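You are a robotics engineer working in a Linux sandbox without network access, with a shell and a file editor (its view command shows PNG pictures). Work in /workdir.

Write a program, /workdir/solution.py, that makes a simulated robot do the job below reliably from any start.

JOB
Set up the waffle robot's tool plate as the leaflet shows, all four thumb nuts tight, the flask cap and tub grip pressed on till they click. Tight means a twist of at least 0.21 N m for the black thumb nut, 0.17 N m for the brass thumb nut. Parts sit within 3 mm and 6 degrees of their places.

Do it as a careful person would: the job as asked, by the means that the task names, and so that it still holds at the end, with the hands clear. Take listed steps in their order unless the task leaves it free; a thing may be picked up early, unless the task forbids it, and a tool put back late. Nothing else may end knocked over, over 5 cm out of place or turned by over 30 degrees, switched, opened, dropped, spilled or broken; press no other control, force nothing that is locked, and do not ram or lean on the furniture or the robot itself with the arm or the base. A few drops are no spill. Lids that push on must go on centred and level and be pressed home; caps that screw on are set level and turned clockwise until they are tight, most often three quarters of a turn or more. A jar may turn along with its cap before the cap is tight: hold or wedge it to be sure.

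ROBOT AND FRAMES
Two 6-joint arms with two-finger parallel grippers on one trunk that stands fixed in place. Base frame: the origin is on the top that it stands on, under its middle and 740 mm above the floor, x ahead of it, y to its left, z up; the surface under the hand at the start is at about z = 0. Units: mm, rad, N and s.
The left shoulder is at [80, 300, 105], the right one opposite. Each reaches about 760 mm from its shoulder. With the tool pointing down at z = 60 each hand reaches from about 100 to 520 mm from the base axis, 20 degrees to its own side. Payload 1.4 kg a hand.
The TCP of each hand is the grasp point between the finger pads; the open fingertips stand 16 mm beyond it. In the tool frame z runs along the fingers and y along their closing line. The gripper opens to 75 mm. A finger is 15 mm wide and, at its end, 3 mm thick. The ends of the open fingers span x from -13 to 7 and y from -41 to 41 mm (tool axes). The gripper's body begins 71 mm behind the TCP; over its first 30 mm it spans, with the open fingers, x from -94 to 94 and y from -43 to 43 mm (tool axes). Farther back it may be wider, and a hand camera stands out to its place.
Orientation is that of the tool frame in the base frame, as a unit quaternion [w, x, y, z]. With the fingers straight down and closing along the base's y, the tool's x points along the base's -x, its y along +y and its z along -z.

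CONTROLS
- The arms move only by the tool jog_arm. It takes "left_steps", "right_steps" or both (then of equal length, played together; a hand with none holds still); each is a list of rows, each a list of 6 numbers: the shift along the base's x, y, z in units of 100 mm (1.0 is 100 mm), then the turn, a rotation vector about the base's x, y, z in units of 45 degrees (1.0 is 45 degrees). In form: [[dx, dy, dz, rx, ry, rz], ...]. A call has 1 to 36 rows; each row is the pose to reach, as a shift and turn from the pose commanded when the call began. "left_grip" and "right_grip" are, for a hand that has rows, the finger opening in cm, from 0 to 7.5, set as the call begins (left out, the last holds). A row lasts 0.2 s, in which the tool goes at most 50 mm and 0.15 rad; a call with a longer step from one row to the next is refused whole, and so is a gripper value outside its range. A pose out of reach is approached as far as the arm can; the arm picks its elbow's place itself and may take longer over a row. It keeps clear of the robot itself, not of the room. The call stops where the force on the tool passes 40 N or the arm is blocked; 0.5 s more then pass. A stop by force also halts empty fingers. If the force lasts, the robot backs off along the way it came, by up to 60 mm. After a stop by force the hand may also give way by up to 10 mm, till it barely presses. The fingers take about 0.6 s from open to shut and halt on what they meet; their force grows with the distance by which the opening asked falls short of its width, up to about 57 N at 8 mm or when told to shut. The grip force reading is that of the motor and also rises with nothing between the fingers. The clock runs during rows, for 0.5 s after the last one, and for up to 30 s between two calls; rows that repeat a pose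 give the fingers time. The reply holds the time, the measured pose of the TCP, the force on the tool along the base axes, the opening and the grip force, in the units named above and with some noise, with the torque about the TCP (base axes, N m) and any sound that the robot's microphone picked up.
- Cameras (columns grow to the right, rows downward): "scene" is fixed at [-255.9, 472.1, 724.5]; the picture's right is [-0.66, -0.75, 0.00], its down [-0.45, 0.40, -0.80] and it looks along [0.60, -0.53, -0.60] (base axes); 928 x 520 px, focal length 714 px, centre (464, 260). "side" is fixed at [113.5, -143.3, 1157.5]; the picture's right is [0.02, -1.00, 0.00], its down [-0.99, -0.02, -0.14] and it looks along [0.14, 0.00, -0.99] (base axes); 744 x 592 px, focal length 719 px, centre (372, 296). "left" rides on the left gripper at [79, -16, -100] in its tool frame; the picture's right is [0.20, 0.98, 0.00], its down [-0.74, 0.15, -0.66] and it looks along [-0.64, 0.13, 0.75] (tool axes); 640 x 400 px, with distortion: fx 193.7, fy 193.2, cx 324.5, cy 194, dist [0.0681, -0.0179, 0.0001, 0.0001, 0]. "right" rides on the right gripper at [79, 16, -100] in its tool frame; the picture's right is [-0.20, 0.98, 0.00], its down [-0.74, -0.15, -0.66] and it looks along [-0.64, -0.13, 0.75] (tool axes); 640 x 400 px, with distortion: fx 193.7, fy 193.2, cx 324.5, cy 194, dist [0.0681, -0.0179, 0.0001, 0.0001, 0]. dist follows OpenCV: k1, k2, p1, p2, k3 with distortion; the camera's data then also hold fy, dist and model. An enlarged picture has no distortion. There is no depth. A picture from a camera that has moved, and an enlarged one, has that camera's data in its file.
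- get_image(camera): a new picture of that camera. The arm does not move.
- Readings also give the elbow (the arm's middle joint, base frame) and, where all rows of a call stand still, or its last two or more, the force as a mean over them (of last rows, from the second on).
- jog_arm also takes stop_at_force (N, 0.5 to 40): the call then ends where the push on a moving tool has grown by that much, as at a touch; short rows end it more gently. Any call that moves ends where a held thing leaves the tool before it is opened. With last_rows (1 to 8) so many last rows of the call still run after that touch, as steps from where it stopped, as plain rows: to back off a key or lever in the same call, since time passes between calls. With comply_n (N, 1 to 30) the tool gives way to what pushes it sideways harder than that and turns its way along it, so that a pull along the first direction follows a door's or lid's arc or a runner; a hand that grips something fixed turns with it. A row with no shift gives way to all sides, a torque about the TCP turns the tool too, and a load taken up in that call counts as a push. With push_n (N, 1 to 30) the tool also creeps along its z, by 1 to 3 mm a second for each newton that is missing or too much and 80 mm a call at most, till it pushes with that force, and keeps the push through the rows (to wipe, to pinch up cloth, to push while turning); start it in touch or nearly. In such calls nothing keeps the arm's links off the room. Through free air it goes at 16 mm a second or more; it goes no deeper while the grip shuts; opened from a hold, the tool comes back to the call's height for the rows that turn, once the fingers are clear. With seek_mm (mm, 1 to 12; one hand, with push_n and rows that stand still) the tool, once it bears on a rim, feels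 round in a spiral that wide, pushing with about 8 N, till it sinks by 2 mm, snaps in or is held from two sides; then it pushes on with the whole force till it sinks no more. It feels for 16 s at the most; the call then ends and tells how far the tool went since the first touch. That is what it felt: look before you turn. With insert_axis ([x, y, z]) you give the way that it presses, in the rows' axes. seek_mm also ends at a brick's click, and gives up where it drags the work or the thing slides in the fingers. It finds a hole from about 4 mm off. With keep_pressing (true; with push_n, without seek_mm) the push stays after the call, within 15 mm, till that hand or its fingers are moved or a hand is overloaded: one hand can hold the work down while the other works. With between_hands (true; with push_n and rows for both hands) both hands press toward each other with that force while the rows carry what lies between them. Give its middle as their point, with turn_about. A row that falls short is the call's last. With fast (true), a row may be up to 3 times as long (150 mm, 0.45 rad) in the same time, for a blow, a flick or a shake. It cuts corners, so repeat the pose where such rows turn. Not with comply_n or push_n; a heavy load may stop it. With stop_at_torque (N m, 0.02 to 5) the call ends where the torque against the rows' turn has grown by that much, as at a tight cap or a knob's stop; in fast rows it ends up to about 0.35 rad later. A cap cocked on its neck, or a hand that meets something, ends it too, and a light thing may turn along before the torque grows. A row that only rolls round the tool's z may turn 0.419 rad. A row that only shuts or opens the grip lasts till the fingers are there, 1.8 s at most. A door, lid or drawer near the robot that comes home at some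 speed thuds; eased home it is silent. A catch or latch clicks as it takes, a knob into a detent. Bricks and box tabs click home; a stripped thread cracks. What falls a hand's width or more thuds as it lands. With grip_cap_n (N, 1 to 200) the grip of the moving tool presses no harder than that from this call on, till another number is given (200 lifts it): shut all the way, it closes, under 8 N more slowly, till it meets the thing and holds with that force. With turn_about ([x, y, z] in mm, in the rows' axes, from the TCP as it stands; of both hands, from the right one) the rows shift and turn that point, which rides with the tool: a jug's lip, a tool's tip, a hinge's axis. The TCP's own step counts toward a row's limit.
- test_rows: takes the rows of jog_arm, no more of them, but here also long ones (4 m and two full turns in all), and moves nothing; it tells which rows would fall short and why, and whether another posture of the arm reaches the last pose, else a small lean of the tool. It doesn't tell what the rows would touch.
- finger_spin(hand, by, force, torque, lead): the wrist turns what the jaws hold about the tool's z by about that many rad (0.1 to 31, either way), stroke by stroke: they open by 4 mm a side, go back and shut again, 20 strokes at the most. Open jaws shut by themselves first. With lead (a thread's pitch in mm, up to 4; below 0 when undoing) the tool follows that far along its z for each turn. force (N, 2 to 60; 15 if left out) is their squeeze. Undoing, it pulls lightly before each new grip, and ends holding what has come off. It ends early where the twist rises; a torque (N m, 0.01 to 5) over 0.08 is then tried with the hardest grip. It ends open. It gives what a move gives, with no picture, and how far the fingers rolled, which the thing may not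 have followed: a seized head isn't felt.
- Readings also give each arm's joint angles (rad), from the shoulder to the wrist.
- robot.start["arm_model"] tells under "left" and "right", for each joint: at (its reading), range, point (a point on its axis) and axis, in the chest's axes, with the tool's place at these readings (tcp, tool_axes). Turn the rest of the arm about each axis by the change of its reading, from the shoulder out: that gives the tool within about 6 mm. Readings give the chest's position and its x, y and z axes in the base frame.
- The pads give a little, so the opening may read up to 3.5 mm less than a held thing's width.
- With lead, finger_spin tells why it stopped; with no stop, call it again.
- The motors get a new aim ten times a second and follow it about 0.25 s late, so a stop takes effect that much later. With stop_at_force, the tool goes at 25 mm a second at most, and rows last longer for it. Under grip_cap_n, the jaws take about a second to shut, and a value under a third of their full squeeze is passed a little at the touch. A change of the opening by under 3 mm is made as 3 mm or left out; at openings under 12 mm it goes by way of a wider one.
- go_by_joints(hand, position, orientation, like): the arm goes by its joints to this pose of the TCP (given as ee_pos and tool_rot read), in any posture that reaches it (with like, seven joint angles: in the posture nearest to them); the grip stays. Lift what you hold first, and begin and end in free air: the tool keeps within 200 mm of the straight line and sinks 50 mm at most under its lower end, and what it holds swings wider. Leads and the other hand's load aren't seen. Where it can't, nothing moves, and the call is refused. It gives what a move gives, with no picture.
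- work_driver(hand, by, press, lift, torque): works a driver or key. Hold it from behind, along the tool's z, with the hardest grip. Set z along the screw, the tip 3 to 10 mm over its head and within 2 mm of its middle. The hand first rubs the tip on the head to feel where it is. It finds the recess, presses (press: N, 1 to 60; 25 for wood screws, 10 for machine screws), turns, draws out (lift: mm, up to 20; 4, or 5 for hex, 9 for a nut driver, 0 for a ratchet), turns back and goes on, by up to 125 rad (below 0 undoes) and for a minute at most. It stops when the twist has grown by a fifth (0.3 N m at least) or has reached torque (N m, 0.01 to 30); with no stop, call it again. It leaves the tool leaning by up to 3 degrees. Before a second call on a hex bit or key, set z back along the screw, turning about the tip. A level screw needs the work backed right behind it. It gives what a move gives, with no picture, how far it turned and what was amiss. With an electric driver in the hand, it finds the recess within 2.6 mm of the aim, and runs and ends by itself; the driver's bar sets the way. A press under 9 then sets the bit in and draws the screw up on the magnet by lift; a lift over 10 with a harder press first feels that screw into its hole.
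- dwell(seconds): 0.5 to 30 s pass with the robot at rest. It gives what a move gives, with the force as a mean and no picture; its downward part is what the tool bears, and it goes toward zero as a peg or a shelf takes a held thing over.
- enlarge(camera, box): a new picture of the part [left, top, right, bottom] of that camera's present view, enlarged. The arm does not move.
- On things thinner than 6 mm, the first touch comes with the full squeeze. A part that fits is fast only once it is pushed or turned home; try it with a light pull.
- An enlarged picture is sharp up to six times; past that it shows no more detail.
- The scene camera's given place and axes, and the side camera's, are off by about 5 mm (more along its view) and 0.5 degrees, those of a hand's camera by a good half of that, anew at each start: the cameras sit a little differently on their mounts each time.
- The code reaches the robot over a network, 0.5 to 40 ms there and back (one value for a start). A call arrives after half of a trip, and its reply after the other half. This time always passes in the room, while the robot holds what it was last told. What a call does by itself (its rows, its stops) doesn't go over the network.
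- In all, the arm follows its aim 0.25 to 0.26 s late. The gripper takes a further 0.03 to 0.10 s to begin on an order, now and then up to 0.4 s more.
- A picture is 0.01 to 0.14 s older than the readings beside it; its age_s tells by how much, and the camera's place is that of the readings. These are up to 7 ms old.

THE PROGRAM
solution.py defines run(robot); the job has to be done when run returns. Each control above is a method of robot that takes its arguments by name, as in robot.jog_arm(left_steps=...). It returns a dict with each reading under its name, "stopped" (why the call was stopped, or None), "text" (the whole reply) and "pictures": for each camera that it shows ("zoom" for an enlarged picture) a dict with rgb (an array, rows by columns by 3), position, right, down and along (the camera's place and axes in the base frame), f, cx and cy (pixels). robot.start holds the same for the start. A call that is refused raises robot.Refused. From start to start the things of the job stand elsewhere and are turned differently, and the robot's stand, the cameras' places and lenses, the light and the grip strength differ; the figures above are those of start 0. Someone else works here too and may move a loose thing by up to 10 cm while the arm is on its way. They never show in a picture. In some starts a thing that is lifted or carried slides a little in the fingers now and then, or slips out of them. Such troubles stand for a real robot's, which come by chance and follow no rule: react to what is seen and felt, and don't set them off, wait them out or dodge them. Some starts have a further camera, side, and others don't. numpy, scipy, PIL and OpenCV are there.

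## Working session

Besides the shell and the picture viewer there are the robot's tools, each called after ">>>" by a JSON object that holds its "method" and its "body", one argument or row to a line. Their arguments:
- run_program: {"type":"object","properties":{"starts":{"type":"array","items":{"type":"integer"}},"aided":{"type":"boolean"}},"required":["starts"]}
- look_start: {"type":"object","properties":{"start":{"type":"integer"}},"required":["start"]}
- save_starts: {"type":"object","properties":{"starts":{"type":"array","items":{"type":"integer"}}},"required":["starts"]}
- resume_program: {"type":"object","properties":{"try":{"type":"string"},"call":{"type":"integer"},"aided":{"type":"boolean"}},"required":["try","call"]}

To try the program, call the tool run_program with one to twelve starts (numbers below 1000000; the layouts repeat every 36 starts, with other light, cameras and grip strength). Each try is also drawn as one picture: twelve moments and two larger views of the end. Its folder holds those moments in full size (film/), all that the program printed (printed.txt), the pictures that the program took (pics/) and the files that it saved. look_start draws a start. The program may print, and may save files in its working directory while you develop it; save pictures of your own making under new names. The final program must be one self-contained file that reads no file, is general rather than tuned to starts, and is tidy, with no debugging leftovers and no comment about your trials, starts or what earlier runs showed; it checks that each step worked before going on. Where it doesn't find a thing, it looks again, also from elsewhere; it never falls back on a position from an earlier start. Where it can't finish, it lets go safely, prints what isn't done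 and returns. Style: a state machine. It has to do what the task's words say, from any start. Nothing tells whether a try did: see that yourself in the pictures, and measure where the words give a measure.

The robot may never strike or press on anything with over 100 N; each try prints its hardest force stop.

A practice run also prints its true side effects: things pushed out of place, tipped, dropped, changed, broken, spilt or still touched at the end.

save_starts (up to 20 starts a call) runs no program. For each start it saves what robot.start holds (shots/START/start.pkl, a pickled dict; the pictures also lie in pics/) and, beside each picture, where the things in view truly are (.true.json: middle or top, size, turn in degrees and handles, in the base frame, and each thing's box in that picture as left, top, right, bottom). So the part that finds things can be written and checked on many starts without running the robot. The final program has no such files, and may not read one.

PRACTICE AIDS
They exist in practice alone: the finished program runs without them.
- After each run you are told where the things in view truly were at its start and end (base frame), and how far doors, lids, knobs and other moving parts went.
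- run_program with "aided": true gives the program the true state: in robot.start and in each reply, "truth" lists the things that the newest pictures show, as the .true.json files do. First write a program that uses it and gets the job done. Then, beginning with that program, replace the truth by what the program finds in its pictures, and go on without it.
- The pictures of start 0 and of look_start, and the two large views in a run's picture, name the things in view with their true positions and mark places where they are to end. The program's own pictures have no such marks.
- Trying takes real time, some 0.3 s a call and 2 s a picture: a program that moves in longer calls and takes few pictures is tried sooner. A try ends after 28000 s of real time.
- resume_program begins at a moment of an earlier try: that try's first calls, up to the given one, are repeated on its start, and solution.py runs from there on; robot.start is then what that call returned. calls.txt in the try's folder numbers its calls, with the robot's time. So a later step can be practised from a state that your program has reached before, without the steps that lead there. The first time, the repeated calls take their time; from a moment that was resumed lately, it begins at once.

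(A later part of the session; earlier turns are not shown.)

```bash
cd /workdir; cat src/h_planner.py; cat src/g_hunt.py
```

```text
from g_hunt import *

# ----------------------------------------------------------------------------------- planner


@dataclass
class Move:
    """One pick and the placing that follows it."""
    hand: str
    grasp: np.ndarray  # the tool's pose in the part's frame
    centre: np.ndarray
    width: float
    twin: np.ndarray  # the symmetry by which the part is taken
    skew: float  # by how much the fingers meet it askew
    target: np.ndarray  # where the part is set down; for a final move, the symmetry at its goal
    final: bool


def skewed(tools, centres, skew):
    """Tool poses turned about upright axes through the centres (columns)."""
    turned = turn(Z, skew) @ tools
    turned[..., 3:] += centres - turn(Z, skew) @ centres
    return turned


def approach_opening(width, skew=0.0):
    return np.minimum(width + 14 + 50 * abs(skew), OPEN)


def release_opening(width):
    return width + 5


class Grasps:
    """All the ways to hold one kind of part."""

    def __init__(self, kind):
        self.kind, rows = kind, []
        for pinch, side, angle, less in itertools.product(kind.pinches, (1, -1), range(0, 360, 10),
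                                                          (0, 2, 4)):
            closing = pinch.axis * side
            along = rot(closing * angle * DEG) @ (Y if closing[2] else -Z)
            origin = pinch.centre + along * (pinch.depth - less - FINGER_PROFILE[0, 0])
            if side > 0 or kind.folds == 1 or closing[2]:
                rows.append((frame(np.c_[np.cross(closing, along), closing, along], origin),
                             (*pinch.centre, 1), pinch.width, pinch.cost + 0.3 * less))
        self.tools, self.centres, self.widths, self.costs = map(np.array, zip(*rows))
        self._clear = {}

    def clear_of_part(self, pose):
        """Which grasps come from above and past the part itself, as it lies at a pose."""
        up = pose[2, :3]
        key = tuple(np.round(up * 4) + 0.0)
        if key not in self._clear:
            level = frame(pose[:3, :3], (0, 0, 100))
            tools, terrain = level @ self.tools, Terrain([(self.kind.shape, level)], room=False)
            clear = (tools[:, 2, 2] < -np.cos(62 * DEG)) & (abs(tools[:, 2, 1]) < 0.5)
            for openings in (approach_opening(self.widths), self.widths + 8):
                clear[clear] = terrain.admits(tools[clear], openings[clear])
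            self._clear[key] = clear
        return self._clear[key]

    def rate(self, world, terrain, poses, rise, openings, spare=1.5 * DEG, skew=0.0):
        """What it costs each hand to use each grasp at each pose: [pose, hand, grasp]."""
        costs = np.full((len(poses), 2, len(self.tools)), np.inf)
        at, grasp = np.nonzero([self.clear_of_part(pose) for pose in poses])
        tools = skewed(poses[at] @ self.tools[grasp], poses[at] @ self.centres[grasp, :, None], skew)
        tilt = np.arccos(np.clip(-tools[:, 2, 2], -1, 1))
        own = self.costs[grasp] + 2.5 * tilt ** 2 + 0.3 * tilt
        spares = np.array([np.minimum(*(world.solve(hand, shift(z=height) @ tools)[1]
                                        for height in (0, rise))) for hand in SIDES])
        palms = tools[:, :2] @ (-44, 0, -70, 1)
        inner = np.array([norm(palms - shoulder(hand)[:2]) for hand in SIDES])
        usable = spares > spare
        for hand, pose in world.shunned:
            alike = (tools[:, :3, :3] * pose[:3, :3]).sum((1, 2)) > 1 + 2 * np.cos(15 * DEG)
            usable[list(SIDES).index(hand)] &= ~alike | (norm(tools[:, :3, 3] - pose[:3, 3]) > 12)
        tried = usable.any(0)
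        tried[tried] = terrain.admits(tools[tried], openings[grasp[tried]])
        for i in range(2):
            good = usable[i] & tried
            strain = 2 * np.exp(-spares[i, good] / (4 * DEG)) + 4 * ramp(inner[i, good], 190, 130)
            costs[at[good], i, grasp[good]] = own[good] + strain
        return costs


def stopovers(world, kind, rests, terrain, count=120):
    """Free places on the table or the plate where a part can be set down and taken anew."""
    random = np.random.default_rng(0)
    points = outline_points(kind.shape)
    for rest in rests:
        wanted = count if kind.folds or abs(rest[2, 2]) < 0.9 else count // 8
        draws = random.uniform((130, -480, -np.pi), (480, 480, np.pi), (12 * wanted, 3))
        draws[::2, 1] /= 3
        draws = draws[abs(draws[:, 1] - world.named('plate')[0].local[1, 3]) < 520]
        middle = apply(rest, kind.shape.middle)
        poses = np.array([shift(x, y) @ turn(Z, yaw) @ shift(*-middle[:2]) @ rest for x, y, yaw in draws])
        floor = terrain.under(terrain.bare, poses, points)[1].min(1)
        ceiling = terrain.under(terrain.broad, poses, points)[1].max(1)
        poses[:, 2, 3] += floor
        yield from poses[(ceiling - floor < 1) & ((floor < 1) | (abs(floor - PLATE_TOP) < 1))][:wanted]


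REGRASP_COST = 5.0


def rate_picks(world, body, grasps, terrain):
    """What it costs to take a body [twin, hand, grasp], and by how much askew that has to be."""
    twins, skew = body.local @ body.kind.symmetries, 0.0
    picks = grasps.rate(world, terrain, twins, 10, approach_opening(grasps.widths))
    if not np.isfinite(picks).any():
        around = terrain.including(body)
        for skew in np.array([10, -10, 20, -20, 30, -30, 40, -40]) * DEG:
            picks = grasps.rate(world, around, twins, 5, approach_opening(grasps.widths, skew), 0.5 * DEG, skew)
            if np.isfinite(picks).any():
                break
    return picks, skew


def rate_stays(world, grasps, terrain, stops):
    """Each stopover in all its symmetries, and what it costs to leave a part or take it there."""
    turned = (np.reshape(stops, (-1, 1, 4, 4)) @ grasps.kind.symmetries).reshape(-1, 4, 4)
    return turned, grasps.rate(world, terrain, turned, 15, approach_opening(grasps.widths), 4 * DEG)


def cheapest_move(grasps, picks, skew, targets, placings, finals=0):
    """The best pick and placing with one grasp, or None. So many of the first targets are final."""
    totals = picks + placings.min(0, initial=np.inf)
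    if not np.isfinite(totals).any():
        return None
    twin, hand, grasp = np.unravel_index(totals.argmin(), totals.shape)
    target = placings[:, hand, grasp].argmin()
    return Move(list(SIDES)[hand], grasps.tools[grasp], grasps.centres[grasp], grasps.widths[grasp],
                grasps.kind.symmetries[twin], skew, targets[target], target < finals)


def plan_move(world, body, grasps, step, goal, but=()):
    """The first move of the cheapest way to bring a body to its goal, or None."""
    kind, terrain = body.kind, terrain_of(world, but=[body, *but])
    twins, (picks, skew) = kind.symmetries, rate_picks(world, body, grasps, terrain)
    ends = grasps.rate(world, terrain, goal @ twins, step.travel + 8, release_opening(grasps.widths),
                       3 * DEG)
    tilt = np.arccos(np.clip(-grasps.tools[:, 2, 2], -1, 1))
    ends += (30 if step.clicks else 6) * tilt ** 2
    targets, placings = twins, ends
    if not np.isfinite(picks).any() or not np.isfinite(ends).any():
        return None
    if skew or (picks.min(0) + ends.min(0)).min() > picks.min() + ends.min() + REGRASP_COST:
        way = kind.rest_index(body.local)
        rests = [rest for i, rest in enumerate(kind.rests) if i == way or rest[2, 2] > (0.9, -0.5)[way > 0]]
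        stops = np.array(list(stopovers(world, kind, rests, terrain)))
        turned, stays = rate_stays(world, grasps, terrain, stops)
        targets = np.r_[targets, turned]
        for _ in range(3):
            onward = (stays + placings.min(0)).reshape(len(stops), -1).min(1) + REGRASP_COST
            onward += 0.05 * stops[:, 2, 3]
            placings = np.r_[ends, stays + np.repeat(onward, len(twins))[:, None, None]]
        if skew:
            placings[:len(twins)] = np.inf
    return cheapest_move(grasps, picks, skew, targets, placings, len(twins))


def plan_aside(world, body, grasps):
    """A move that sets a body down on the table, well away from where it lies and from the rest."""
    kind, terrain = body.kind, terrain_of(world, but=[body])
    stops = np.array(list(stopovers(world, kind, [kind.rests[kind.rest_index(body.local)]], terrain)))
    middles = stops @ (*kind.shape.middle, 1)
    others = np.array([apply(other.local, other.kind.shape.middle) for other in world.found()])
    crowding = ramp(norm((middles[:, None, :3] - others)[..., :2]).min(1), 130, 50)
    free = (world.floor(middles[:, :3]) == 0) & (norm(middles[:, :2] - body.local[:2, 3]) > 130)
    turned, stays = rate_stays(world, grasps, terrain, stops[free])
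    stays += 6 * np.repeat(crowding[free], len(kind.symmetries))[:, None, None]
    return cheapest_move(grasps, *rate_picks(world, body, grasps, terrain), turned, stays)


def in_the_way(world, body, grasps, step, goal):
    """The loose parts that keep a body from being taken or from being set in its place."""
    ends = np.vstack([apply(pose, outline_points(body.kind.shape)[::10]) for pose in (body.local, goal)])
    gaps = {other: norm((apply(other.local, np.vstack(other.kind.shape.solids))[:, None] - ends)[..., :2]).min()
            for other in world.loose_parts() if other.local is not None and other is not body}
    near = sorted((other for other in gaps if gaps[other] < 120), key=gaps.get)[:4]
    for count in range(1, len(near) + 1):
        if plan_move(world, body, grasps, step, goal, near[:count]):
            return near[:count][::-1]
    return []


FORK = 10.0  # the opening with which a part is pushed
FORKS = grid(range(-30, 31, 10), range(-40, 41, 10), (0, 180)) * DEG  # the tool's lean, cant and roll


def forks_behind(body, terrain, bearing):
    """Tool poses from which the fingers, a little open, push a part along a bearing."""
    kind, tips, ahead = body.kind, fingers_at(FORK), rot(Z * bearing) @ X
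    middle = apply(body.local, Z * np.mean(kind.core[2:]))
    tools = np.array([shift(*middle) @ turn(Z, bearing) @ turn(Y, lean) @ turn(X, cant) @ turn(Z, roll)
                      @ FINGERS_DOWN @ shift(z=-8) for lean, cant, roll in FORKS])
    tools[:, 2, 3] += lowest(kind.shape, body.local) + 3 - terrain.under(terrain.bare, tools, tips)[0].min(1)
    for _ in range(int(kind.shape.radius + 10)):
        tools[terrain.gap(terrain.narrow, shift(*3 * ahead) @ tools, tips) < 1.2, :3, 3] -= 2 * ahead
    return tools


def plan_shoves(world, body, grasps):
    """Ways to push a part to where it can be gripped, the best first: hand, tool's poses and shift."""
    kind, openings, shoves = body.kind, np.full(len(FORKS), FORK), []
    everything, others = terrain_of(world), terrain_of(world, but=[body])

    def free_at(tools, terrain):
        spares = [world.solve(hand, np.array([tools, shift(z=15) @ tools]))[1].min(0) for hand in SIDES]
        return terrain.admits(tools, openings) & (np.array(spares) > 2 * DEG)

    for bearing in np.arange(0, 360, 15) * DEG:
        tools, ahead = forks_behind(body, everything, bearing), rot(Z * bearing) @ X
        behind = np.logical_and.accumulate([free_at(shift(*-back * ahead) @ tools, everything)
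                                            for back in range(0, 181, 15)])[::3]
        for length in range(10, 101, 10):
            there = shift(*(length - 6) * ahead) @ body.local
            behind &= free_at(shift(*length * ahead) @ tools, others)
            if not behind.any() or abs(others.gap(others.bare, there, outline_points(kind.shape))) > 2:
                break
            if length in (40, 70, 100):
                cost = length / 40 + grasps.rate(world, others, there @ kind.symmetries, 15,
                                                 approach_opening(grasps.widths)).min()
                for back, hand, fork in np.argwhere(behind & np.isfinite(cost)):
                    poses = [shift(*s * ahead) @ tools[fork] for s in np.linspace(-45 * back, length, 12)]
                    shoves.append((cost - back / 10 + 4 * norm(FORKS[fork, :2]) ** 2,
                                   list(SIDES)[hand], np.array(poses), length * ahead))
    return [shove[1:] for shove in sorted(shoves, key=lambda shove: shove[0])]


def plan_stroke(world, body, seat):
    """The hand, and the tool's poses on a nut, for the longest clockwise stroke on it."""
    pinch = body.kind.pinches[0]
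    grasp = shift(z=pinch.centre[2] - pinch.depth + FINGER_PROFILE[0, 0] + 0.5) @ FINGERS_DOWN
    grasps = np.array([turn(Z, -angle * DEG) @ grasp for angle in range(0, 720, 5)])
    tools = shift(*seat) @ grasps
    free = terrain_of(world, but=[body]).admits(tools, np.full(len(tools), pinch.width + 12))
    strokes = []
    for hand in SIDES:
        good = free & (np.minimum(*(world.solve(hand, shift(z=z) @ tools)[1] for z in (0, 25))) > 5 * DEG)
        for fits, run in itertools.groupby(range(len(tools)), good.__getitem__):
            strokes.append((hand, grasps[list(run) if fits else []]))
    return max(strokes, key=lambda stroke: len(stroke[1]))


def raised(world, hand, tools, heights):
    """Tool poses lifted by each of the heights and leant outward as far as the arm needs it.

    Gives the poses, their joint readings and whether they are in reach, as [pose, height].
    """
    outward = unit((tools[:, :3, 3] - shoulder(hand)) * (1, 1, 0))
    leans = np.cross(outward, Z)[:, None] * (np.arange(0, 70, 2) * DEG)[:, None]
    turns = Rotation.from_rotvec(leans.reshape(-1, 3)).as_matrix().reshape(len(tools), 1, -1, 3, 3)
    poses = np.tile(tools[:, None, None], (1, len(heights), turns.shape[2], 1, 1))
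    poses[..., :3, :3] = turns @ poses[..., :3, :3]
    poses[..., 2, 3] += np.array(heights)[:, None]
    joints, spare = world.solve(hand, poses)
    good = spare >= np.clip(world.solve(hand, tools)[1], 0, 1.5 * DEG)[:, None, None] - 1e-6
    first = (*np.indices(good.shape[:2]), np.where(good.any(2), good.argmax(2), spare.argmax(2)))
    return poses[first], joints[first], good.any(2)


def plan_lookouts(world, point, used):
    """Hands and their joint readings by how well they show a point, away from the eyes already used."""
    arms, wrists = ((-25, 12), (-10, 5), (5, -5), (20, -20), (35, -42)), ((0, 0), (20, -90), (-20, 90))
    postures = [(hand, posture(hand, (yaw, *arm, pitch, *wrist))) for hand, yaw, arm, pitch, wrist
                in itertools.product(SIDES, range(-80, 91, 10), arms, (-6, -25), wrists)]
    tools = np.array([tool_pose(hand, joints) for hand, joints in postures])
    cameras = tools @ np.array([camera_mount(hand) for hand, _ in postures])
    eyes = cameras[:, :3, 3]
    seen = np.einsum('nab,na->nb', cameras[:, :3, :3], point - eyes)
    costs = 250 * norm(unit(seen) - unit(np.array([0, -0.2, 1]))) + abs(norm(seen) - 260)
    costs += 250 * sum(ramp(norm(eyes - eye), 170, 40) for eye in used)
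    heights = np.maximum(terrain_of(world).broad, 100)
    costs[Terrain.gap(heights, tools, np.r_[BODY_POINTS, fingers_at(OPEN)]) < 30] = np.inf
    return [postures[i] for i in np.argsort(costs) if np.isfinite(costs[i])]


def plan_way(world, hand, goal, opening, floor=0.0):
    """Joint readings that take the hand and its load over everything to the goal readings."""
    start = world.joints[hand]
    line = np.linspace(start, goal, int(max(abs(goal - start) * (30, 30, 25, 20, 20, 11))) + 2)
    tools = np.array([world.tool(hand, joints) for joints in line])
    loads = [apply(body.local, outline_points(body.kind.shape)) for body in world.found() if body.hand == hand]
    points = np.vstack([BODY_POINTS, fingers_at(opening)[::3], *loads])
    poses, joints, in_reach = raised(world, hand, tools, np.arange(0, 330, 10))
    joints += (line - world.solve(hand, tools)[0])[:, None]
    terrain = terrain_of(world)
    floor = max(floor, PLATE_TOP, min(tallest(world.missing()), 140))
    blocked = terrain.gap(np.maximum(terrain.broad, floor), poses, points) < 14
    levels = np.arange(blocked.shape[1])
    needs = np.minimum((blocked * (levels + 1)).max(1), (in_reach * levels).max(1))
    index = np.arange(len(line))
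    chosen = (needs - np.maximum(abs(index[:, None] - index) - 1, 0)).max(1)
    chosen = np.minimum(chosen, (in_reach * levels).max(1))
    return np.r_[joints[0, :chosen[0]], joints[index, chosen], joints[-1, :chosen[-1]][::-1]]
from g_finder import *


PLACES = grid(np.arange(0, 750, 50), np.arange(-900, 901, 50), [0])


def unexplained(world, view):
    """A copy of a view without the edges of the robot's hand and of the known bodies."""
    rest = copy.copy(view)
    rest.blocked, rest.cache = view.blocked.copy(), {}
    for body in world.found():
        edges = world.shown_edges(view, body)
        ends = edges[:, None, :3] + edges[:, None, 3:] * body.kind.shape.spacing * np.array([[-0.6], [0.6]])
        cv2.polylines(rest.blocked, list(view.project(ends)[0].round().astype(np.int32)), False, 1, 4)
    for shape, place in view.screens:
        view.fill(rest.blocked, apply(view.pose @ place, shape.solids[0]))
    return rest


@dataclass
class Guess:
    """Where a part may be."""
    pose: np.ndarray
    support: float
    evidence: float  # grows with the number of its edges that are seen
    certain: bool  # several views show it plainly


class Hunt:
    """The search for a part that has fallen or was moved, and may lie any way and on anything."""

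    def __init__(self, world, body, likely=()):
        self.world, self.body, self.kind, self.poses = world, body, body.kind, list(likely)
        self.terrain, self.views = terrain_of(world), []

    def sweep(self, view, places, count=10):
        """Poses round the places at which the part's edges and colour agree best with a picture."""
        kind, found = self.kind, []
        colours = colour_maps(view)
        paint = cv2.blur(colours[kind.colour], (5, 5)) if colours else np.zeros((1, 1))
        blur = max(2.0, kind.shape.radius / 22)
        yaws = 2 * np.pi * midpoints(int(2.1 * kind.shape.radius / blur))
        across = 50 * (midpoints(int(26 / blur)) - 0.5)
        for place in places[view.within(view.project(places)[0], -30)]:
            spots = place * (1, 1, 0) + grid(across, across, [0])
            tops = np.c_[spots[:, :2], self.terrain.under(self.terrain.bare, UPRIGHT, spots)[1]]
            spots[:, 2] = self.world.floor(spots)
            spots = np.r_[spots, tops[(tops[:, 2] > spots[:, 2] + 2) & (tops[:, 2] < 125)]]
            field = view.edge_field(blur * view.scale_at(place))
            for rest in kind.rests:
                core = apply(rest, Z * np.mean(kind.core[2:]))
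                pixels = view.project(spots + core * Z)[0]
                tints = view.lookup(paint, pixels) * view.within(pixels)
                folds = kind.folds or len(yaws) if abs(rest[2, 2]) > 0.9 else 1
                for yaw in yaws[:-(-len(yaws) // folds)]:
                    pose = shift(*place) @ turn(Z, yaw) @ shift(*-core[:2]) @ rest
                    edges = moved(np.hstack(kind.shape.edges(apply(inv(pose), view.eye))), pose)
                    edges = edges[::max(1, len(edges) // 70)]
                    pixels = view.project(edges[:, :3] + (spots - place)[:, None])[0]
                    agreement = view.lookup(field, pixels) * doubled(edge_normals(view, edges)[1])
                    scores = agreement.real.mean(1) + 0.2 * tints
                    found.append((scores.max(), shift(*spots[scores.argmax()] - place) @ pose))
        best = []
        for _, pose in sorted(found, key=lambda each: -each[0])[:20 * count]:
            gaps = [kind.mismatch(pose, other) for other in best]
            if len(best) < count and all(far > 4 * blur or angle > 25 * DEG for far, angle in gaps):
                best.append(pose)
        return best

    def weigh(self, pose):
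        """Fits the part to all views at once."""
        kind, seen = self.kind, {}
        others = [(body.kind.shape, self.world.pose(body)) for body in self.world.found()]
        cov = kind.doubt(pose, spread(2.5, 4, 6, 4))
        for view in self.views[::-1] * 3:
            edges, middle = visible_edges(view, kind.shape, pose, others), apply(pose, kind.shape.middle)
            if len(edges) > max(20, 0.4 * len(kind.shape.edges(apply(inv(pose), view.eye))[0])):
                fit = refine(view, edges, middle, cov, search(view, edges, middle, cov), (2.0, 1.4, 1.0))
                pose, seen[view] = fit.motion @ pose, (fit.support, len(edges))
                cov = np.linalg.solve(np.eye(6) + cov @ fit.information / 30, cov)
                cov += kind.doubt(pose, spread(0.4, 0.4, 0.3, 0.3))
        if not seen:
            return Guess(pose, 0.0, 0.0, False)
        supports, counts = np.array(list(seen.values())).T
        points = outline_points(kind.shape)
        placed = apply(pose, points)
        sunk = np.percentile(self.world.floor(placed) - placed[:, 2], 97)
        afloat = self.terrain.gap(self.terrain.narrow, pose, points)
        supports -= 0.05 * max(max(sunk, afloat) - (2 if len(seen) > 1 else 6), 0)
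        overturned = self.body.lead is not None and not kind.same_side_up(pose, self.body.lead)
        evidence = counts @ (supports - 0.6 * kind.plain - 0.1 * (overturned and not self.body.fell))
        return Guess(pose, supports.mean(), evidence, len(seen) > 1 and supports.mean() > kind.plain)

    def add(self, view, places):
        """Takes in another view. Gives the guess that the views bear out best, if there is one."""
        self.views.append(unexplained(self.world, view))
        self.poses += self.sweep(self.views[-1], places)
        self.poses += [view.pose @ each.seen for each in sightings(self.world, view, [self.kind])[:3]]
        guesses = sorted(map(self.weigh, self.poses), key=lambda guess: -guess.evidence)[:4]
        guesses += [self.weigh(pose) for guess in guesses for pose in self.kind.reversals(guess.pose)]
        guesses = [guess for guess in guesses if guess.support > self.kind.plain - 0.12]
        self.poses += [guess.pose for guess in guesses]
        return max(guesses, key=lambda guess: guess.evidence, default=None)

    def enter(self, view, pose):
        """Puts the body into the world at a pose that the views bear out."""
        world, body = self.world, self.body
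        level = world.settled(self.kind, pose)
        distance, angle = self.kind.mismatch(pose, level)
        if distance < 2.5 and angle < 3 * DEG:
            world.put(body, level, spread(2, 0.5, 0.5, 2))
        else:
            world.put(body, pose, spread(2, 2, 2, 2))
        world.measure(view, body)
        body.sure = body.hunted = True
```

```bash
cd /workdir; cat src/i_rig.py src/f_world2.py
```

```text
from h_planner import *

# --------------------------------------------------------------------------------------- rig

ROW_UNITS = np.repeat([100.0, np.pi / 4], 3)
DEAD_BANDS = np.array([0.05, 0.12, 0.1, 0.15, 0.19, 0.26]) * DEG
PARK = (-60, -8, -18, -8, 0, 0)


class Slipped(Exception):
    """The load has left the fingers."""


class Blocked(Exception):
    """A move through what should be free air was stopped."""


def distorted(picture, rays):
    """The pixels of a camera at which rays (x / z and y / z) arrive."""
    k1, k2 = picture.get('dist', (0, 0))[:2]
    square = np.minimum((rays ** 2).sum(-1, keepdims=True), 3.5)
    return rays * (1 + k1 * square + k2 * square ** 2) * picture['f'] + (picture['cx'], picture['cy'])


def spaced(start, poses, fast):
    """The poses, with more between any two that lie too far apart for one row."""
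    result = []
    for before, pose in zip([start, *poses], poses):
        twist = twist_between(before, pose)
        count = int(max(norm(twist[:3]) / 48, norm(twist[3:]) / 0.145) / (3 if fast else 1)) + 1
        result += [nudged(before, twist * (i + 1) / count) for i in range(count)]
    return result


def rows_from(start, poses):
    """The rows of a call that leads from the commanded pose through these poses."""
    rows = np.array([twist_between(start, pose) for pose in poses])
    for before, row in zip(rows, rows[1:]):
        if row[3:] @ before[3:] < -4:
            row[3:] -= 2 * np.pi * unit(row[3:])
    return (rows / ROW_UNITS).tolist()


class Servo:
    """Leads an arm's commands so that its soft, sticky joints end at the readings asked for.

    Each joint trails its command by a sag and, along its way, by a dead band. Both are learnt.
    """

    def __init__(self, hand, pose):
        self.hand, self.command, self.ways = hand, pose, np.zeros(6)
        self.trails = np.c_[np.zeros(6), DEAD_BANDS]
        self.cov = np.array([np.diag([0.3 * DEG, 0.4 * band]) ** 2 for band in DEAD_BANDS])

    def lead(self, start, rows):
        """The poses to command for rows of joint readings."""
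        poses = []
        for before, joints in zip([start, *rows], rows):
            self.ways = np.clip(self.ways + (joints - before) / (0.06 * DEG), -1, 1)
            self.cov[:, 0, 0] += (0.012 * DEG) ** 2 + (0.3 * DEG) ** 2 * norm(joints - before)
            poses.append(tool_pose(self.hand, joints + self.trails[:, 0] + self.trails[:, 1] * self.ways))
        return poses

    def learn(self, joints):
        """Takes in the readings at the end of a move through free air."""
        shares = np.c_[np.ones(6), self.ways]
        misses = solve_joints(self.hand, self.command)[0] - joints - (shares * self.trails).sum(1)
        shared = np.einsum('jab,jb->ja', self.cov, shares)
        gains = shared / ((shared * shares).sum(1, keepdims=True) + (0.07 * DEG) ** 2)
        self.trails += gains * misses[:, None]
        self.trails[:, 1] = np.clip(self.trails[:, 1], 0, 3 * DEAD_BANDS)
        self.cov -= gains[:, :, None] * shared[:, None]

    def restart(self, pose):
        """After a stop, the robot goes on from its measured pose."""
        self.command, self.ways = pose, np.zeros(6)
        self.cov[:, 0, 0] += (0.2 * DEG) ** 2


class Rig:
    """The robot's arms and cameras, kept in step with the world."""

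    def __init__(self, robot):
        self.robot, self.reply, self.lenses = robot, robot.start, robot.start['pictures']
        self.fixed_cameras = [camera for camera in self.lenses if camera not in SIDES]
        self.servos = {hand: Servo(hand, read_pose(robot.start, hand)) for hand in SIDES}
        self.camera_shifts = {hand: [] for hand in SIDES}
        self.world = World(self.fixed_cameras, {hand: self.readings(hand) for hand in SIDES})
        self.fingers_seen, self.parked, self.clicked = set(), set(), False
        self.moving, self.goal = None, np.eye(4)  # the hand that moved last, and where it was bound

    def gap(self, hand):
        return self.reply[hand + '_finger_gap']

    def readings(self, hand):
        return solve_joints(hand, read_pose(self.reply, hand))[0]

    def load(self, hand):
        return next((body for body in self.world.found() if body.hand == hand), None)

    def note(self, reply):
        """Takes in the readings and sounds of a reply."""
        self.reply = reply
        heard = reply['text'].partition('heard:')[2]
        self.clicked |= 'click' in heard or 'snap' in heard
        for hand in SIDES:
            self.world.follow(hand, self.readings(hand))

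    def play(self, hand, rows, touching=False, opening=None, **options):
        """Takes an arm through rows of joint readings. Tells whether it got to their end."""
        self.moving = hand
        self.parked.discard(hand)
        servo, start = self.servos[hand], self.world.joints[hand]
        commands = spaced(servo.command, servo.lead(start, rows), options.get('fast'))
        if opening is not None:
            options[hand + '_grip'] = float(opening) / 10
            commands.insert(0, servo.command)
        for call in np.array_split(commands, (len(commands) + 35) // 36):
            options[hand + '_steps'] = rows_from(servo.command, call)
            self.note(self.robot.jog_arm(**options))
            servo.command, load = call[-1], self.load(hand)
            stopped = self.reply['stopped'] or 'out of reach' in self.reply['text']
            if stopped:
                servo.restart(read_pose(self.reply, hand))
            if load and self.gap(hand) < load.width - 6:
                raise Slipped
            if stopped and touching:
                return False
            if stopped:
                if not self.reply['stopped']:
                    self.retreat(hand, np.array([start, *rows]))
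                raise Blocked
        if not touching:
            servo.learn(self.readings(hand))
        return True

    def retreat(self, hand, rows):
        """Goes back along rows that the arm could not follow to their end."""
        self.play(hand, rows[:max(norm(rows - self.world.joints[hand]).argmin(), 1)][::-1], True)

    def follow(self, hand, way, stride, sweep, **options):
        """Goes through a list of joint readings in rows of at most so many mm and rad."""
        way = np.r_[[self.world.joints[hand]], way]
        fine = np.vstack([np.linspace(start, end, int(abs(end - start).max() / 0.04) + 1, endpoint=False)
                          for start, end in zip(way, way[1:])] + [way[-1]])
        poses = [tool_pose(hand, joints) for joints in fine]
        twists = np.array([twist_between(*pair) for pair in zip(poses, poses[1:])])
        marks = np.r_[0, np.cumsum(np.maximum(norm(twists[:, :3]) / stride, norm(twists[:, 3:]) / sweep))]
        paces = np.ones(int(marks[-1]) + 1)
        if marks[-1] > 3 and stride > 15:
            paces = np.r_[0.3, 0.6, paces[2:], 0.6, 0.35, 0.15]
        rows = np.array([np.interp(np.cumsum(paces) / paces.sum() * marks[-1], marks, joint)
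                         for joint in fine.T]).T
        return self.play(hand, rows, **options)

    def trace(self, hand, poses, stride=8, sweep=0.08, **options):
        """Takes the tool through true poses that lie close together."""
        return self.follow(hand, [self.world.readings_for(hand, pose) for pose in poses], stride, sweep,
                           **options)

    def glide(self, hand, pose, stride=8, **options):
        return self.trace(hand, [pose], stride, **options)

    def settle(self, hand, pose, within):
        """Glides to a true pose and works off what the joints' friction leaves."""
        for _ in range(3):
            self.glide(hand, pose)
            error = twist_between(self.world.tool(hand), pose)
            if norm(error[:2]) < within and abs(error[2]) < 1.5 and norm(error[3:]) < 1.5 * within * DEG:
                break

    def rise(self, hand, height, **options):
        """Takes the tool straight up, leaning it where the arm needs that."""
        heights = np.linspace(0, height, int(height / 8) + 2)[1:]
        self.trace(hand, raised(self.world, hand, self.world.tool(hand)[None], heights)[0][0], **options)

    def make_room(self, hand):
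        for other in SIDES:
            if other != hand:
                self.park(other)

    def can_swing(self, hand, joints, *onward):
        """Asks the robot whether it has room for the way to new joint readings, and on to more."""
        self.make_room(hand)
        way = plan_way(self.world, hand, joints, OPEN, tallest(self.world.loose_parts()))
        way = [*way[np.linspace(0, len(way) - 1, 34 - len(onward)).astype(int)], *onward]
        rows = rows_from(self.servos[hand].command, [tool_pose(hand, each) for each in way])
        return 'would meet' not in self.robot.test_rows(**{hand + '_steps': rows})['text']

    def reaches(self, hand, pose, *onward):
        """Whether the robot has room for the tool to come down to a true pose, and on to more."""
        down = raised(self.world, hand, pose[None], [30, 15, 0])[1][0]
        return self.can_swing(hand, *down, *(self.world.readings_for(hand, each) for each in onward))

    def look_out(self, point, used=()):
        """Takes a hand to a good view of a point. Tells which hand."""
        for hand, joints in plan_lookouts(self.world, point, used)[:30]:
            if self.can_swing(hand, joints):
                self.swing(hand, joints)
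                return hand
        raise Blocked

    def swing(self, hand, joints, floor=0.0):
        """Takes an arm over everything to new joint readings, with the other arm out of the way."""
        self.make_room(hand)
        way = plan_way(self.world, hand, joints, self.gap(hand), floor)
        self.follow(hand, way, *((22, 0.11) if self.load(hand) else (32, 0.13)))

    def travel(self, hand, pose, above, floor=0.0):
        """Swings to a place straight over a true pose."""
        self.goal = pose
        self.swing(hand, raised(self.world, hand, pose[None], [above])[1][0, 0], floor)

    def descend(self, hand, pose, above):
        """Comes straight down to a place over a true pose."""
        start = max((self.world.tool(hand) - pose)[2, 3], above)
        heights = np.linspace(start, above, int((start - above) / 10) + 2)[1:]
        self.trace(hand, raised(self.world, hand, pose[None], heights)[0][0], 14)

    def park(self, hand):
        if hand not in self.parked:
            floor = tallest(self.world.loose_parts())
            self.follow(hand, plan_way(self.world, hand, posture(hand, PARK), self.gap(hand), floor), 36, 0.13)
            self.parked.add(hand)

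    def open(self, hand, opening):
        self.play(hand, [], True, opening)

    def shut(self, hand, force):
        self.play(hand, [], True, 0, grip_cap_n=force)

    def look(self, camera, points, focal=0.0):
        """A view of some points: one enlarged picture, or several for at least this focal length."""
        lens, world = self.lenses[camera], self.world
        size = np.array(lens['rgb'].shape[1::-1])
        pose = world.tool(camera) @ world.mount(camera) if camera in SIDES else picture_pose(lens)
        local = apply(inv(pose), points)
        rays = local[local[:, 2] > 25, :2] / local[local[:, 2] > 25, 2:]
        rays = rays[(abs(distorted(lens, rays) - size / 2) < size / 2).all(1)]
        if not len(rays):
            return None
        low, high = rays.min(0), rays.max(0)
        span = size / (focal or min(6 * lens['f'], *(size / (high - low + 1e-3))))
        counts = np.ceil((high - low) / span * 1.03 if focal else np.ones(2)).astype(int)
        whole = self.robot.get_image(camera=camera)['pictures'][camera] if counts.max() > 1 else None
        tiles = []
        for place in grid(*[np.linspace(0, 1, count) if count > 1 else [0.5] for count in counts]):
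            start = low + (high - low - span) * place
            if ((rays >= start) & (rays <= start + span)).all(1).any():
                pixels = np.clip(distorted(lens, start + span * grid((0, 1), (0, 1))), 0, size)
                box = [*pixels.min(0).tolist(), *pixels.max(0).tolist()]
                tiles.append(self.robot.enlarge(camera=camera, box=box)['pictures']['zoom'])
        return self._view(camera, stitch(whole, tiles) if whole else tiles[0])

    def _view(self, camera, picture):
        view, world = View(camera, picture), self.world
        if camera in SIDES:
            tool, shifts = view.given @ inv(camera_mount(camera)), self.camera_shifts[camera]
            shifts.append(read_pose(self.reply, camera)[:3, 3] - tool[:3, 3])
            view.joints = solve_joints(camera, shift(*np.median(shifts, 0)) @ tool)[0]
            world.follow(camera, view.joints)
            if camera not in self.fingers_seen and self.gap(camera) > OPEN - 1 and world.observe_fingers(view):
                self.fingers_seen.add(camera)
            back, half = inv(world.mount(camera)), self.gap(camera) / 2
            view.screens = [(PALM, back), *[(FINGERS[side], back @ shift(y=side * half)) for side in FINGERS]]
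        world.aim(view)
        block_robot(view, {hand: world.links(hand) for hand in SIDES})
        return view
from f_world import *

# ----------------------------------------------------------------------------------- terrain

FINGER_PROFILE = np.array([(15.8, -6, 2.7), (0, -20, 5.5), (-12, -30, 7.6), (-24, -40, 12.5),
                           (-33, -50, 16), (-54, -60, 25)])  # z, back edge, thickness


def finger_points():
    """Points on a finger whose pad is at y = 0."""
    levels = np.r_[np.arange(15.8, -13, -4.0), np.arange(-18, -55, -6.0)]
    back, thick = (np.interp(-levels, -FINGER_PROFILE[:, 0], FINGER_PROFILE[:, i]) for i in (1, 2))
    points = [(x, y, z) for z, rear, out in zip(levels, back, thick)
              for x, y in ((6, 0), (6, out), (-4, out), ((rear - 4) / 2, out), (rear, out / 2), (rear, 0))]
    return np.array(points + [(1, 0, 15.8), (1, 2.7, 15.8)])


FINGER_POINTS = finger_points()
BODY_POINTS = np.vstack([
    grid(np.linspace(-93, 8, 7), np.linspace(-48, 48, 7), [-62]),
    grid([-93], np.linspace(-42, 42, 7), [-49]), grid([-72], np.linspace(-42, 42, 7), [-44]),
    grid([25, 45, 65], [-20, 0, 20], [-100]), grid([76, 92], np.linspace(-32, 32, 5), [-95]),
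    grid([104], np.linspace(-32, 32, 5), [-115]),
    [(-44 + r * np.cos(a), r * np.sin(a), z) for a in np.arange(16) * np.pi / 8
     for r, z in ((45, -100), (95, -140))]])


def fingers_at(opening):
    points = FINGER_POINTS + Y * opening / 2
    return np.r_[points, points * (1, -1, 1)]


def outline_points(shape):
    """Points on a shape that stand for it when its way is checked."""
    return np.vstack([shape.creases[::4, :3], shape.flanks[::2, :3], shape.wires[::2, :3], *shape.solids])


class Terrain:
    """The height of everything on the table, widened by a narrow and by a broad margin."""
    CORNER, SIZE = np.array([-400.0, -1000.0]), (1300, 2000)

    def __init__(self, things, room=True):
        self.things = things
        heights = np.zeros(self.SIZE, np.float32)
        if room:
            heights[int(770 - self.CORNER[0]):] = 600
            for x, y, radius, height in ((0, 0, 58, 75), (-25, 0, 45, 600), (60, 300, 52, 190),
                                         (60, -300, 52, 190)):
                cv2.circle(heights, self._cells(np.array([x, y]))[::-1].tolist(), radius, height, -1)
            for side in (1, -1):
                (x0, y0), (x1, y1) = self._cells(np.array([(15, 300 * side - 105), (105, 300 * side + 105)]))
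                np.maximum(heights[x0:x1, y0:y1], 14, out=heights[x0:x1, y0:y1])
        for shape, pose in things:
            for corners, planes in zip(shape.solids, shape.planes):
                self._add(heights, apply(pose, corners), planes @ inv(pose))
        self.bare = heights
        self.narrow, self.broad = (
            cv2.dilate(heights, cv2.getStructuringElement(cv2.MORPH_ELLIPSE, (size, size)))
            for size in (5, 19))

    def including(self, body):
        return Terrain([*self.things, (body.kind.shape, body.local)])

    @classmethod
    def _cells(cls, points):
        cells = (points[..., :2] + (0.5 - cls.CORNER).astype(np.float32)).astype(np.int32)
        return np.clip(cells, 0, np.array(cls.SIZE, np.int32) - 1)

    def _add(self, heights, corners, planes):
        cells = self._cells(corners)
        low, high = cells.min(0), cells.max(0) + 1
        inside = np.zeros(high - low, np.uint8)
        cv2.fillConvexPoly(inside, cv2.convexHull(cells[:, ::-1] - low[::-1]), 1)
        x, y = (np.arange(a, b) + offset for a, b, offset in zip(low, high, self.CORNER))
        top = np.full(inside.shape, corners[:, 2].max())
        for a, b, c, d in planes[planes[:, 2] > 0.3]:
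            top = np.minimum(top, -(a * x[:, None] + b * y + d) / c)
        patch = heights[low[0]:high[0], low[1]:high[1]]
        np.maximum(patch, top * inside, out=patch, casting='unsafe')

    @classmethod
    def under(cls, heights, poses, points):
        """Points that ride with each of the poses: their own heights and those beneath them."""
        placed = (np.c_[points, np.ones(len(points))].astype(np.float32)
                  @ np.swapaxes(poses[..., :3, :], -1, -2).astype(np.float32))
        cells = cls._cells(placed)
        return placed[..., 2], heights[cells[..., 0], cells[..., 1]]

    @classmethod
    def gap(cls, heights, poses, points):
        return np.subtract(*cls.under(heights, poses, points)).min(-1)

    def admits(self, tools, openings):
        """Whether the hand can come straight down to these poses."""
        free = self.gap(self.broad, tools, BODY_POINTS) > 4
        for opening in np.unique(openings):
            chosen = free & (openings == opening)
            free[chosen] = self.gap(self.narrow, tools[chosen], fingers_at(opening)) > 1.1
        return free


def tallest(bodies):
    return max((np.vstack(body.kind.shape.solids)[:, 2].max() for body in bodies), default=0.0)


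def terrain_of(world, but=()):
    return Terrain([(body.kind.shape, body.local) for body in world.found()
                    if not body.hand and body not in but])
```

```bash
cd /workdir; cat src/g_finder.py; cat tmp/p.py
```

```text
from f_world2 import *

# ------------------------------------------------------------------------------------ finder

CELL = 2.0
AREA_X, AREA_Y = np.arange(-20, 740, CELL), np.arange(-900, 900, CELL)
AREA = grid(AREA_X, AREA_Y, [0]).reshape(len(AREA_X), len(AREA_Y), 3).astype(np.float32)


def ramp(values, low, high):
    return np.clip((values - low) / (high - low), 0, 1)


def colour_maps(view):
    """How much each pixel has each of the parts' colours, judged against the table's brown."""
    small = cv2.resize(view.smooth(1.2), None, fx=0.5, fy=0.5, interpolation=cv2.INTER_AREA)
    logs = np.log(small + 4)
    tones = np.dstack([logs[..., 1], logs[..., 0] - logs[..., 1], logs[..., 1] - logs[..., 2]])
    spots = AREA[20:300:4, ::4].reshape(-1, 3)
    samples = view.lookup(tones, view.project(spots[view.shows(spots)])[0])
    brown = samples[(samples[:, 0] > 3.7) & (abs(samples[:, 1:] - 0.35) < 0.27).all(1)]
    if len(brown) < 30:
        return None
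    light, warm, yellow = np.moveaxis(tones - np.median(brown, 0), -1, 0)
    red = ramp(warm, 0.15, 0.4) * ramp(warm - yellow, 0.3, 0.6)
    blue = ramp(yellow + warm, -0.75, -1.0) * ramp(light, -1.6, -1.3)
    neutral = ramp(warm + yellow, -0.2, -0.38) * (1 - blue) * ramp(yellow, 0.05, -0.05)
    dark = ramp(light, -0.6, -1.0) * (1 - blue) * ramp(yellow, 0.8, 0.5)
    black = np.maximum(dark, neutral * ramp(light, 0.0, -0.3))
    return {'red': red, 'blue': blue, 'black': black * (1 - red), 'corded': np.maximum(black, red),
            'grey': np.maximum(neutral, dark) * (1 - red), 'white': neutral * ramp(light, -0.5, -0.2),
            'brown': ramp(abs(warm) + abs(yellow), 0.4, 0.25) * ramp(light, -1.2, -0.9),
            'green': ramp(warm, -0.4, -0.7) * ramp(yellow, -0.2, 0.0),
            'yellow': ramp(yellow, 0.25, 0.6) * ramp(warm, -0.5, -0.3) * ramp(warm, 0.6, 0.4)}


def explained(world, view):
    """Where the picture shows the robot or a body that is already known."""
    mask = view.blocked.copy()
    things = [(shape, view.pose @ place) for shape, place in view.screens]
    things += [(body.kind.shape, world.pose(body)) for body in world.found()]
    for shape, pose in things:
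        for corners in shape.solids[1 if shape is KINDS['plate'].shape else 0:]:
            view.fill(mask, apply(pose, corners))
    return cv2.dilate(mask, np.ones((5, 5), np.uint8))


def table_map(view, image, height):
    """An image as it lies on the level plane at a height; 0.5 where it tells nothing."""
    axes = view.pose[:3, :3].T
    ratio = image.shape[1] / view.size[0]
    lens = np.array([[view.focal, 0, view.centre[0]], [0, view.focal, view.centre[1]], [0, 0, 1]])
    plane = np.c_[CELL * Y, CELL * X, np.array([AREA_X[0], AREA_Y[0], height]) - view.eye]
    homography = np.diag([ratio, ratio, 1]) @ lens @ axes @ plane
    flat = cv2.warpPerspective(image, homography, AREA.shape[1::-1], borderValue=0.5,
                               flags=cv2.INTER_LINEAR | cv2.WARP_INVERSE_MAP)
    depth = homography[2] @ np.array([0, 0, 1]) + np.add.outer(
        homography[2, 1] * np.arange(len(AREA_X)), homography[2, 0] * np.arange(len(AREA_Y)))
    return np.where(depth > 20, flat, np.float32(0.5))


def spot(view, paint, kind, rest):
    """Poses at which a patch of the kind's colour has the outline of its core, with scores."""
    width, length, bottom, top = kind.core
    middle = apply(rest, (0, 0, (bottom + top) / 2))
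    width, length, height = abs(rest[:3, :3]) @ (width, length, top - bottom)
    patch = np.minimum(*(table_map(view, paint, middle[2] + side * (height / 2 - 1))
                         for side in (1, -1)))
    is_round = not kind.folds and abs(rest[2, 2]) > 0.9
    corner = width / 2 - 2.5 if is_round else 2.0
    spacing = (width + length) / 12
    inner = rounded_outline(width - 5, length - 5, corner, spacing)[0]
    outer = rounded_outline(width + 8, length + 8, corner + 6.5, spacing)[0]
    probes = np.r_[inner, inner[::2] / 2, outer]
    inside = len(probes) - len(outer)
    weights = np.r_[np.full(inside, 0.5 / inside), np.full(len(outer), -0.5 / len(outer))]
    window = max(1, int(min(width, length) / CELL * 0.6))
    margin = int(np.hypot(width, length) / 2 / CELL) + 5
    stride = 3 if width > 200 else 1
    dense = cv2.blur(patch, (window, window)) > 0.68
    dense &= cv2.blur(patch, (2 * margin, 2 * margin)) < 0.93
    cells = np.argwhere(dense[::stride, ::stride]) * stride
    if not len(cells):
        return []
    patch = np.pad(patch, margin, constant_values=0.5)
    index = (cells + margin) @ (patch.shape[1], 1)
    quarters = 2 if abs(width - length) > 3 else 1
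    yaws = [0.0] if is_round else np.pi / 2 * quarters * midpoints(int(quarters * margin / 1.6))
    scores = np.array([patch.ravel()[index[:, None] + (apply(turn(Z, yaw), probes)[:, :2] / CELL)
                       .round().astype(int) @ (patch.shape[1], 1)] @ weights + 0.5 for yaw in yaws])
    best, found = scores.max(0), []
    while len(found) < 4 + kind.count and best.max() > 0.7:
        i = best.argmax()
        place = shift(*AREA[tuple(cells[i])]) @ turn(Z, yaws[scores[:, i].argmax()])
        alike = 4 if not kind.folds else kind.folds if abs(rest[2, 2]) > 0.9 else 1
        for quarter in range(0, max(4 // alike, 1), quarters):
            found_pose = place @ turn(Z, quarter * np.pi / 2) @ shift(-middle[0], -middle[1]) @ rest
            yield best[i], found_pose
        found.append(i)
        best[norm(cells - cells[i]) * CELL < min(max(width, length) / 2, 40)] = 0


@dataclass
class Sighting:
    kind: Kind
    seen: np.ndarray  # its pose in the camera's frame
    support: float
    patch: float
    shown: float  # the share of its edges that lie in the open

    @property
    def merit(self):
        return self.support + self.patch + 0.3 * self.shown + 2 * (0.25 - self.kind.support)


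def try_pose(world, view, kind, pose, deviations, patch=0.85):
    """Fits a kind of part near a pose."""
    others = [(body.kind.shape, world.pose(body)) for body in world.found()]
    cov = kind.doubt(pose, deviations) + world.table_doubt(view, pose[:3, 3])
    for _ in range(2):
        edges = visible_edges(view, kind.shape, pose, others)
        if len(edges) < 20:
            return None
        middle = apply(pose, kind.shape.middle)
        fit = refine(view, edges, middle, cov, search(view, edges, middle, cov), (2.0, 1.4, 1.0))
        pose, cov = fit.motion @ pose, cov / 25
        if fit.support < kind.support - 0.1:
            return None
    shown = len(edges) / len(kind.shape.edges(apply(inv(pose), view.eye))[0])
    return Sighting(kind, inv(view.pose) @ pose, fit.support, patch, shown)


def right_way_round(world, view, body):
    """A part's pose, turned end for end if a picture shows its marks better that way."""
    kind, pose = body.kind, body.local
    poses, body.local = [pose, *kind.reversals(pose)], None
    fits = [try_pose(world, view, kind, each, spread(0.7, 0.3, 0.3, 1)) for each in poses]
    body.local = pose
    supports = np.array([fit.support if fit else 0.0 for fit in fits])
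    supports -= [0.1 * (not body.fell and not kind.same_side_up(each, pose)) for each in poses]
    return poses[supports.argmax()] if supports.max() > supports[0] + 0.03 > 0.03 else pose


def on_table(view, brown, kind, pose):
    """Whether the table's brown, or what is known to stand on it, surrounds a part."""
    width, length = kind.core[:2]
    ring = apply(pose, kind.shape.middle * (1, 1, 0)) * (1, 1, 0) + rounded_outline(
        *[np.hypot(width, length) + 30] * 2, np.hypot(width, length) / 2 + 15, 8)[0]
    pixels = view.project(ring)[0]
    return np.where(view.within(pixels), view.lookup(brown, pixels), 0.5).mean() > 0.5


def sightings(world, view, kinds):
    """What a picture shows of these kinds of part, the most convincing first."""
    colours = colour_maps(view)
    if colours is None:
        return []
    known = cv2.resize(explained(world, view), colours['red'].shape[::-1],
                       interpolation=cv2.INTER_NEAREST)
    brown = np.where(known, 0.6, colours['brown'])
    for plate in world.named('plate'):
        if plate.local is not None:
            top = np.zeros_like(view.blocked)
            view.fill(top, apply(plate.local, plate.kind.shape.solids[0]))
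            brown = np.maximum(brown, cv2.resize(top, brown.shape[::-1]))
    found = []
    for kind in kinds:
        paint = np.where(known, 0.5, colours[kind.colour]).astype(np.float32)
        size = spread(12, 0.3, 0.1, 3) if kind.name == 'plate' else spread(2, 0.3, 0.3, 5)
        found += [try_pose(world, view, kind, pose, size, patch) for rest in kind.rests[:len(kind.tips)]
                  for patch, pose in spot(view, paint, kind, rest) if on_table(view, brown, kind, pose)]
    return sorted(filter(None, found), key=lambda sighting: -sighting.merit)


def overlapping(world, kind, pose):
    """The known bodies whose room a part at this pose would take up."""
    width, length, bottom, top = kind.core
    across = np.linspace(-0.4, 0.4, 5)
    points = apply(pose, grid(across * width, across * length, [(bottom + top) / 2]))
    points[:, 2] = lowest(kind.shape, pose) + 3
    backs = {body: inv(world.pose(body)) for body in world.found()}
    return [body for body, back in backs.items() if body.kind.shape.hides(
        apply(back, points), apply(back, pose[:3, 3] + 5000 * Z), 0).mean() > 0.18]


def enter(world, view, sighting):
    """Adds a sighted part to the world if the filter can square it with the picture."""
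    kind, pose = sighting.kind, view.pose @ sighting.seen
    body = next(body for body in world.missing() if body.kind is kind)
    height = 0.1 if kind.core else 4
    world.put(body, world.settled(kind, pose), spread(30, height, height / 2, 5))
    body.merit, body.sure = sighting.merit, False
    if world.measure(view, body, pose @ inv(body.local)) < kind.support:
        body.local = None
    return body


def find_plate_and_leaflet(world, view):
    (plate,), (leaflet,) = world.named('plate'), world.named('leaflet')
    if plate.local is None:
        for sighting in sightings(world, view, [plate.kind]):
            if plate.local is None and sighting.support > 0.8 and sighting.shown > 0.35:
                enter(world, view, sighting).sure = True
    if plate.local is not None and leaflet.local is None:
        sighting = try_pose(world, view, leaflet.kind, plate.local @ shift(-25, 262), spread(30, 1, 0.2, 4))
        if sighting and sighting.support > 0.85 and sighting.shown > 0.28:
            enter(world, view, sighting).sure = True


def scan(world, view, bar):
    """Refines the known bodies with a picture, adds new ones and replaces mistaken ones."""
    world.observe(view)
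    for body in world.found():
        if body.misses >= 2 and not body.hand and not body.fitted:
            world.forget(body)
    judged = []
    for _ in range(3):
        count = len(world.missing())
        find_plate_and_leaflet(world, view)
        doubtful = {body: body.local for body in world.found() if not body.sure and body not in judged}
        for body in doubtful:
            body.local = None
        kinds = {body.kind: None for body in world.missing() if body.kind.name not in ('plate', 'leaflet')}
        found = sightings(world, view, kinds)
        for body, pose in doubtful.items():
            body.local = pose
        for sighting in found:
            if sighting.merit > bar and sighting.shown > 0.7:
                judged += judge(world, view, sighting, judged)
        if len(world.missing()) >= count:
            break


def judge(world, view, sighting, judged):
    """Lets a sighting bear out a body, replace doubtful ones or add one. Tells which it is now."""
    kind = sighting.kind
    pose = world.settled(kind, view.pose @ sighting.seen)
    rivals = overlapping(world, kind, pose)
    for body in rivals:
        if body.kind is kind and body not in judged and kind.mismatch(pose, body.local)[1] < 15 * DEG:
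            body.merit, body.sure = max(body.merit, sighting.merit), body.sure or sighting.shown > 0.9
            return [body]
    if any(body.sure or body in judged or body.merit > sighting.merit + 0.1 for body in rivals):
        return []
    others = [body for body in world.named(kind.name) if body.local is not None and body not in rivals]
    if len(others) == kind.count:
        weakest = min(others, key=lambda body: body.merit + 9 * (body.sure or body in judged))
        if weakest.sure or weakest in judged or weakest.merit > sighting.merit:
            return []
        rivals.append(weakest)
    for body in rivals:
        body.local = None
    body = enter(world, view, sighting)
    return [body] if body.local is not None else []
import sys; sys.path.insert(0,'/workdir/dev')
from data import *
from h_planner import *
PY=[-150,150,-250,-150,-250,-150,50,250,-250,-150,-150,-150,-150,150]
GR=[(476,-342),(684,-79),(446,-361),(490,-314),(551,-334),(439,-50),(624,-186),(442,373),(517,-488),(464,-142),(550,-458),(536,-398),(449,-265),(455,268)]
G={n:Grasps(k) for n,k in KINDS.items() if k.pinches}
for st in map(int,sys.argv[1:]):
    w=World([],{h:np.zeros(6) for h in SIDES})
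    for n,M in truth(st): [b for b in w.named(n) if b.local is None][0].local=M
    P=shift(315,PY[st])@turn(Z,-np.pi/2);w.named('plate')[0].local=P
    w.named('stand')[0].local=shift(495,PY[st]-300);w.named('leaflet')[0].local=P@shift(-30,265)
    w.named('grip')[0].local=shift(*GR[st])@turn(Z,st*1.)@shift(y=13.5)@KINDS['grip'].rests[0]
    t=time.time();out=[]
    for s in leaflet_steps():
        goal=w.named(s.base)[0].local@shift(*s.seat)
        b=[b for b in w.named(s.part) if not b.fitted][0];txt=s.part+':'
        for i in range(5):
            m=plan_move(w,b,G[s.part],s,goal)
            if m is None: txt+='NONE(%d,%d)'%tuple(b.local[:2,3]);break
            T=b.local@m.twin@m.grasp;T2=m.target@m.grasp
            tl=lambda T:round(np.degrees(np.arcsin(-T[2,0])))
            txt+='%s%d/%d'%(m.hand[0],m.width,tl(T))+('>%d'%tl(T2) if tl(T2)!=tl(T) else '')+('s%d'%np.degrees(m.skew) if m.skew else '')+','
            b.local=m.target
            if m.final: break
        b.local=goal;b.fitted=True;out.append(txt[:-1])
    print(st,round(time.time()-t),' '.join(out),flush=True)
```

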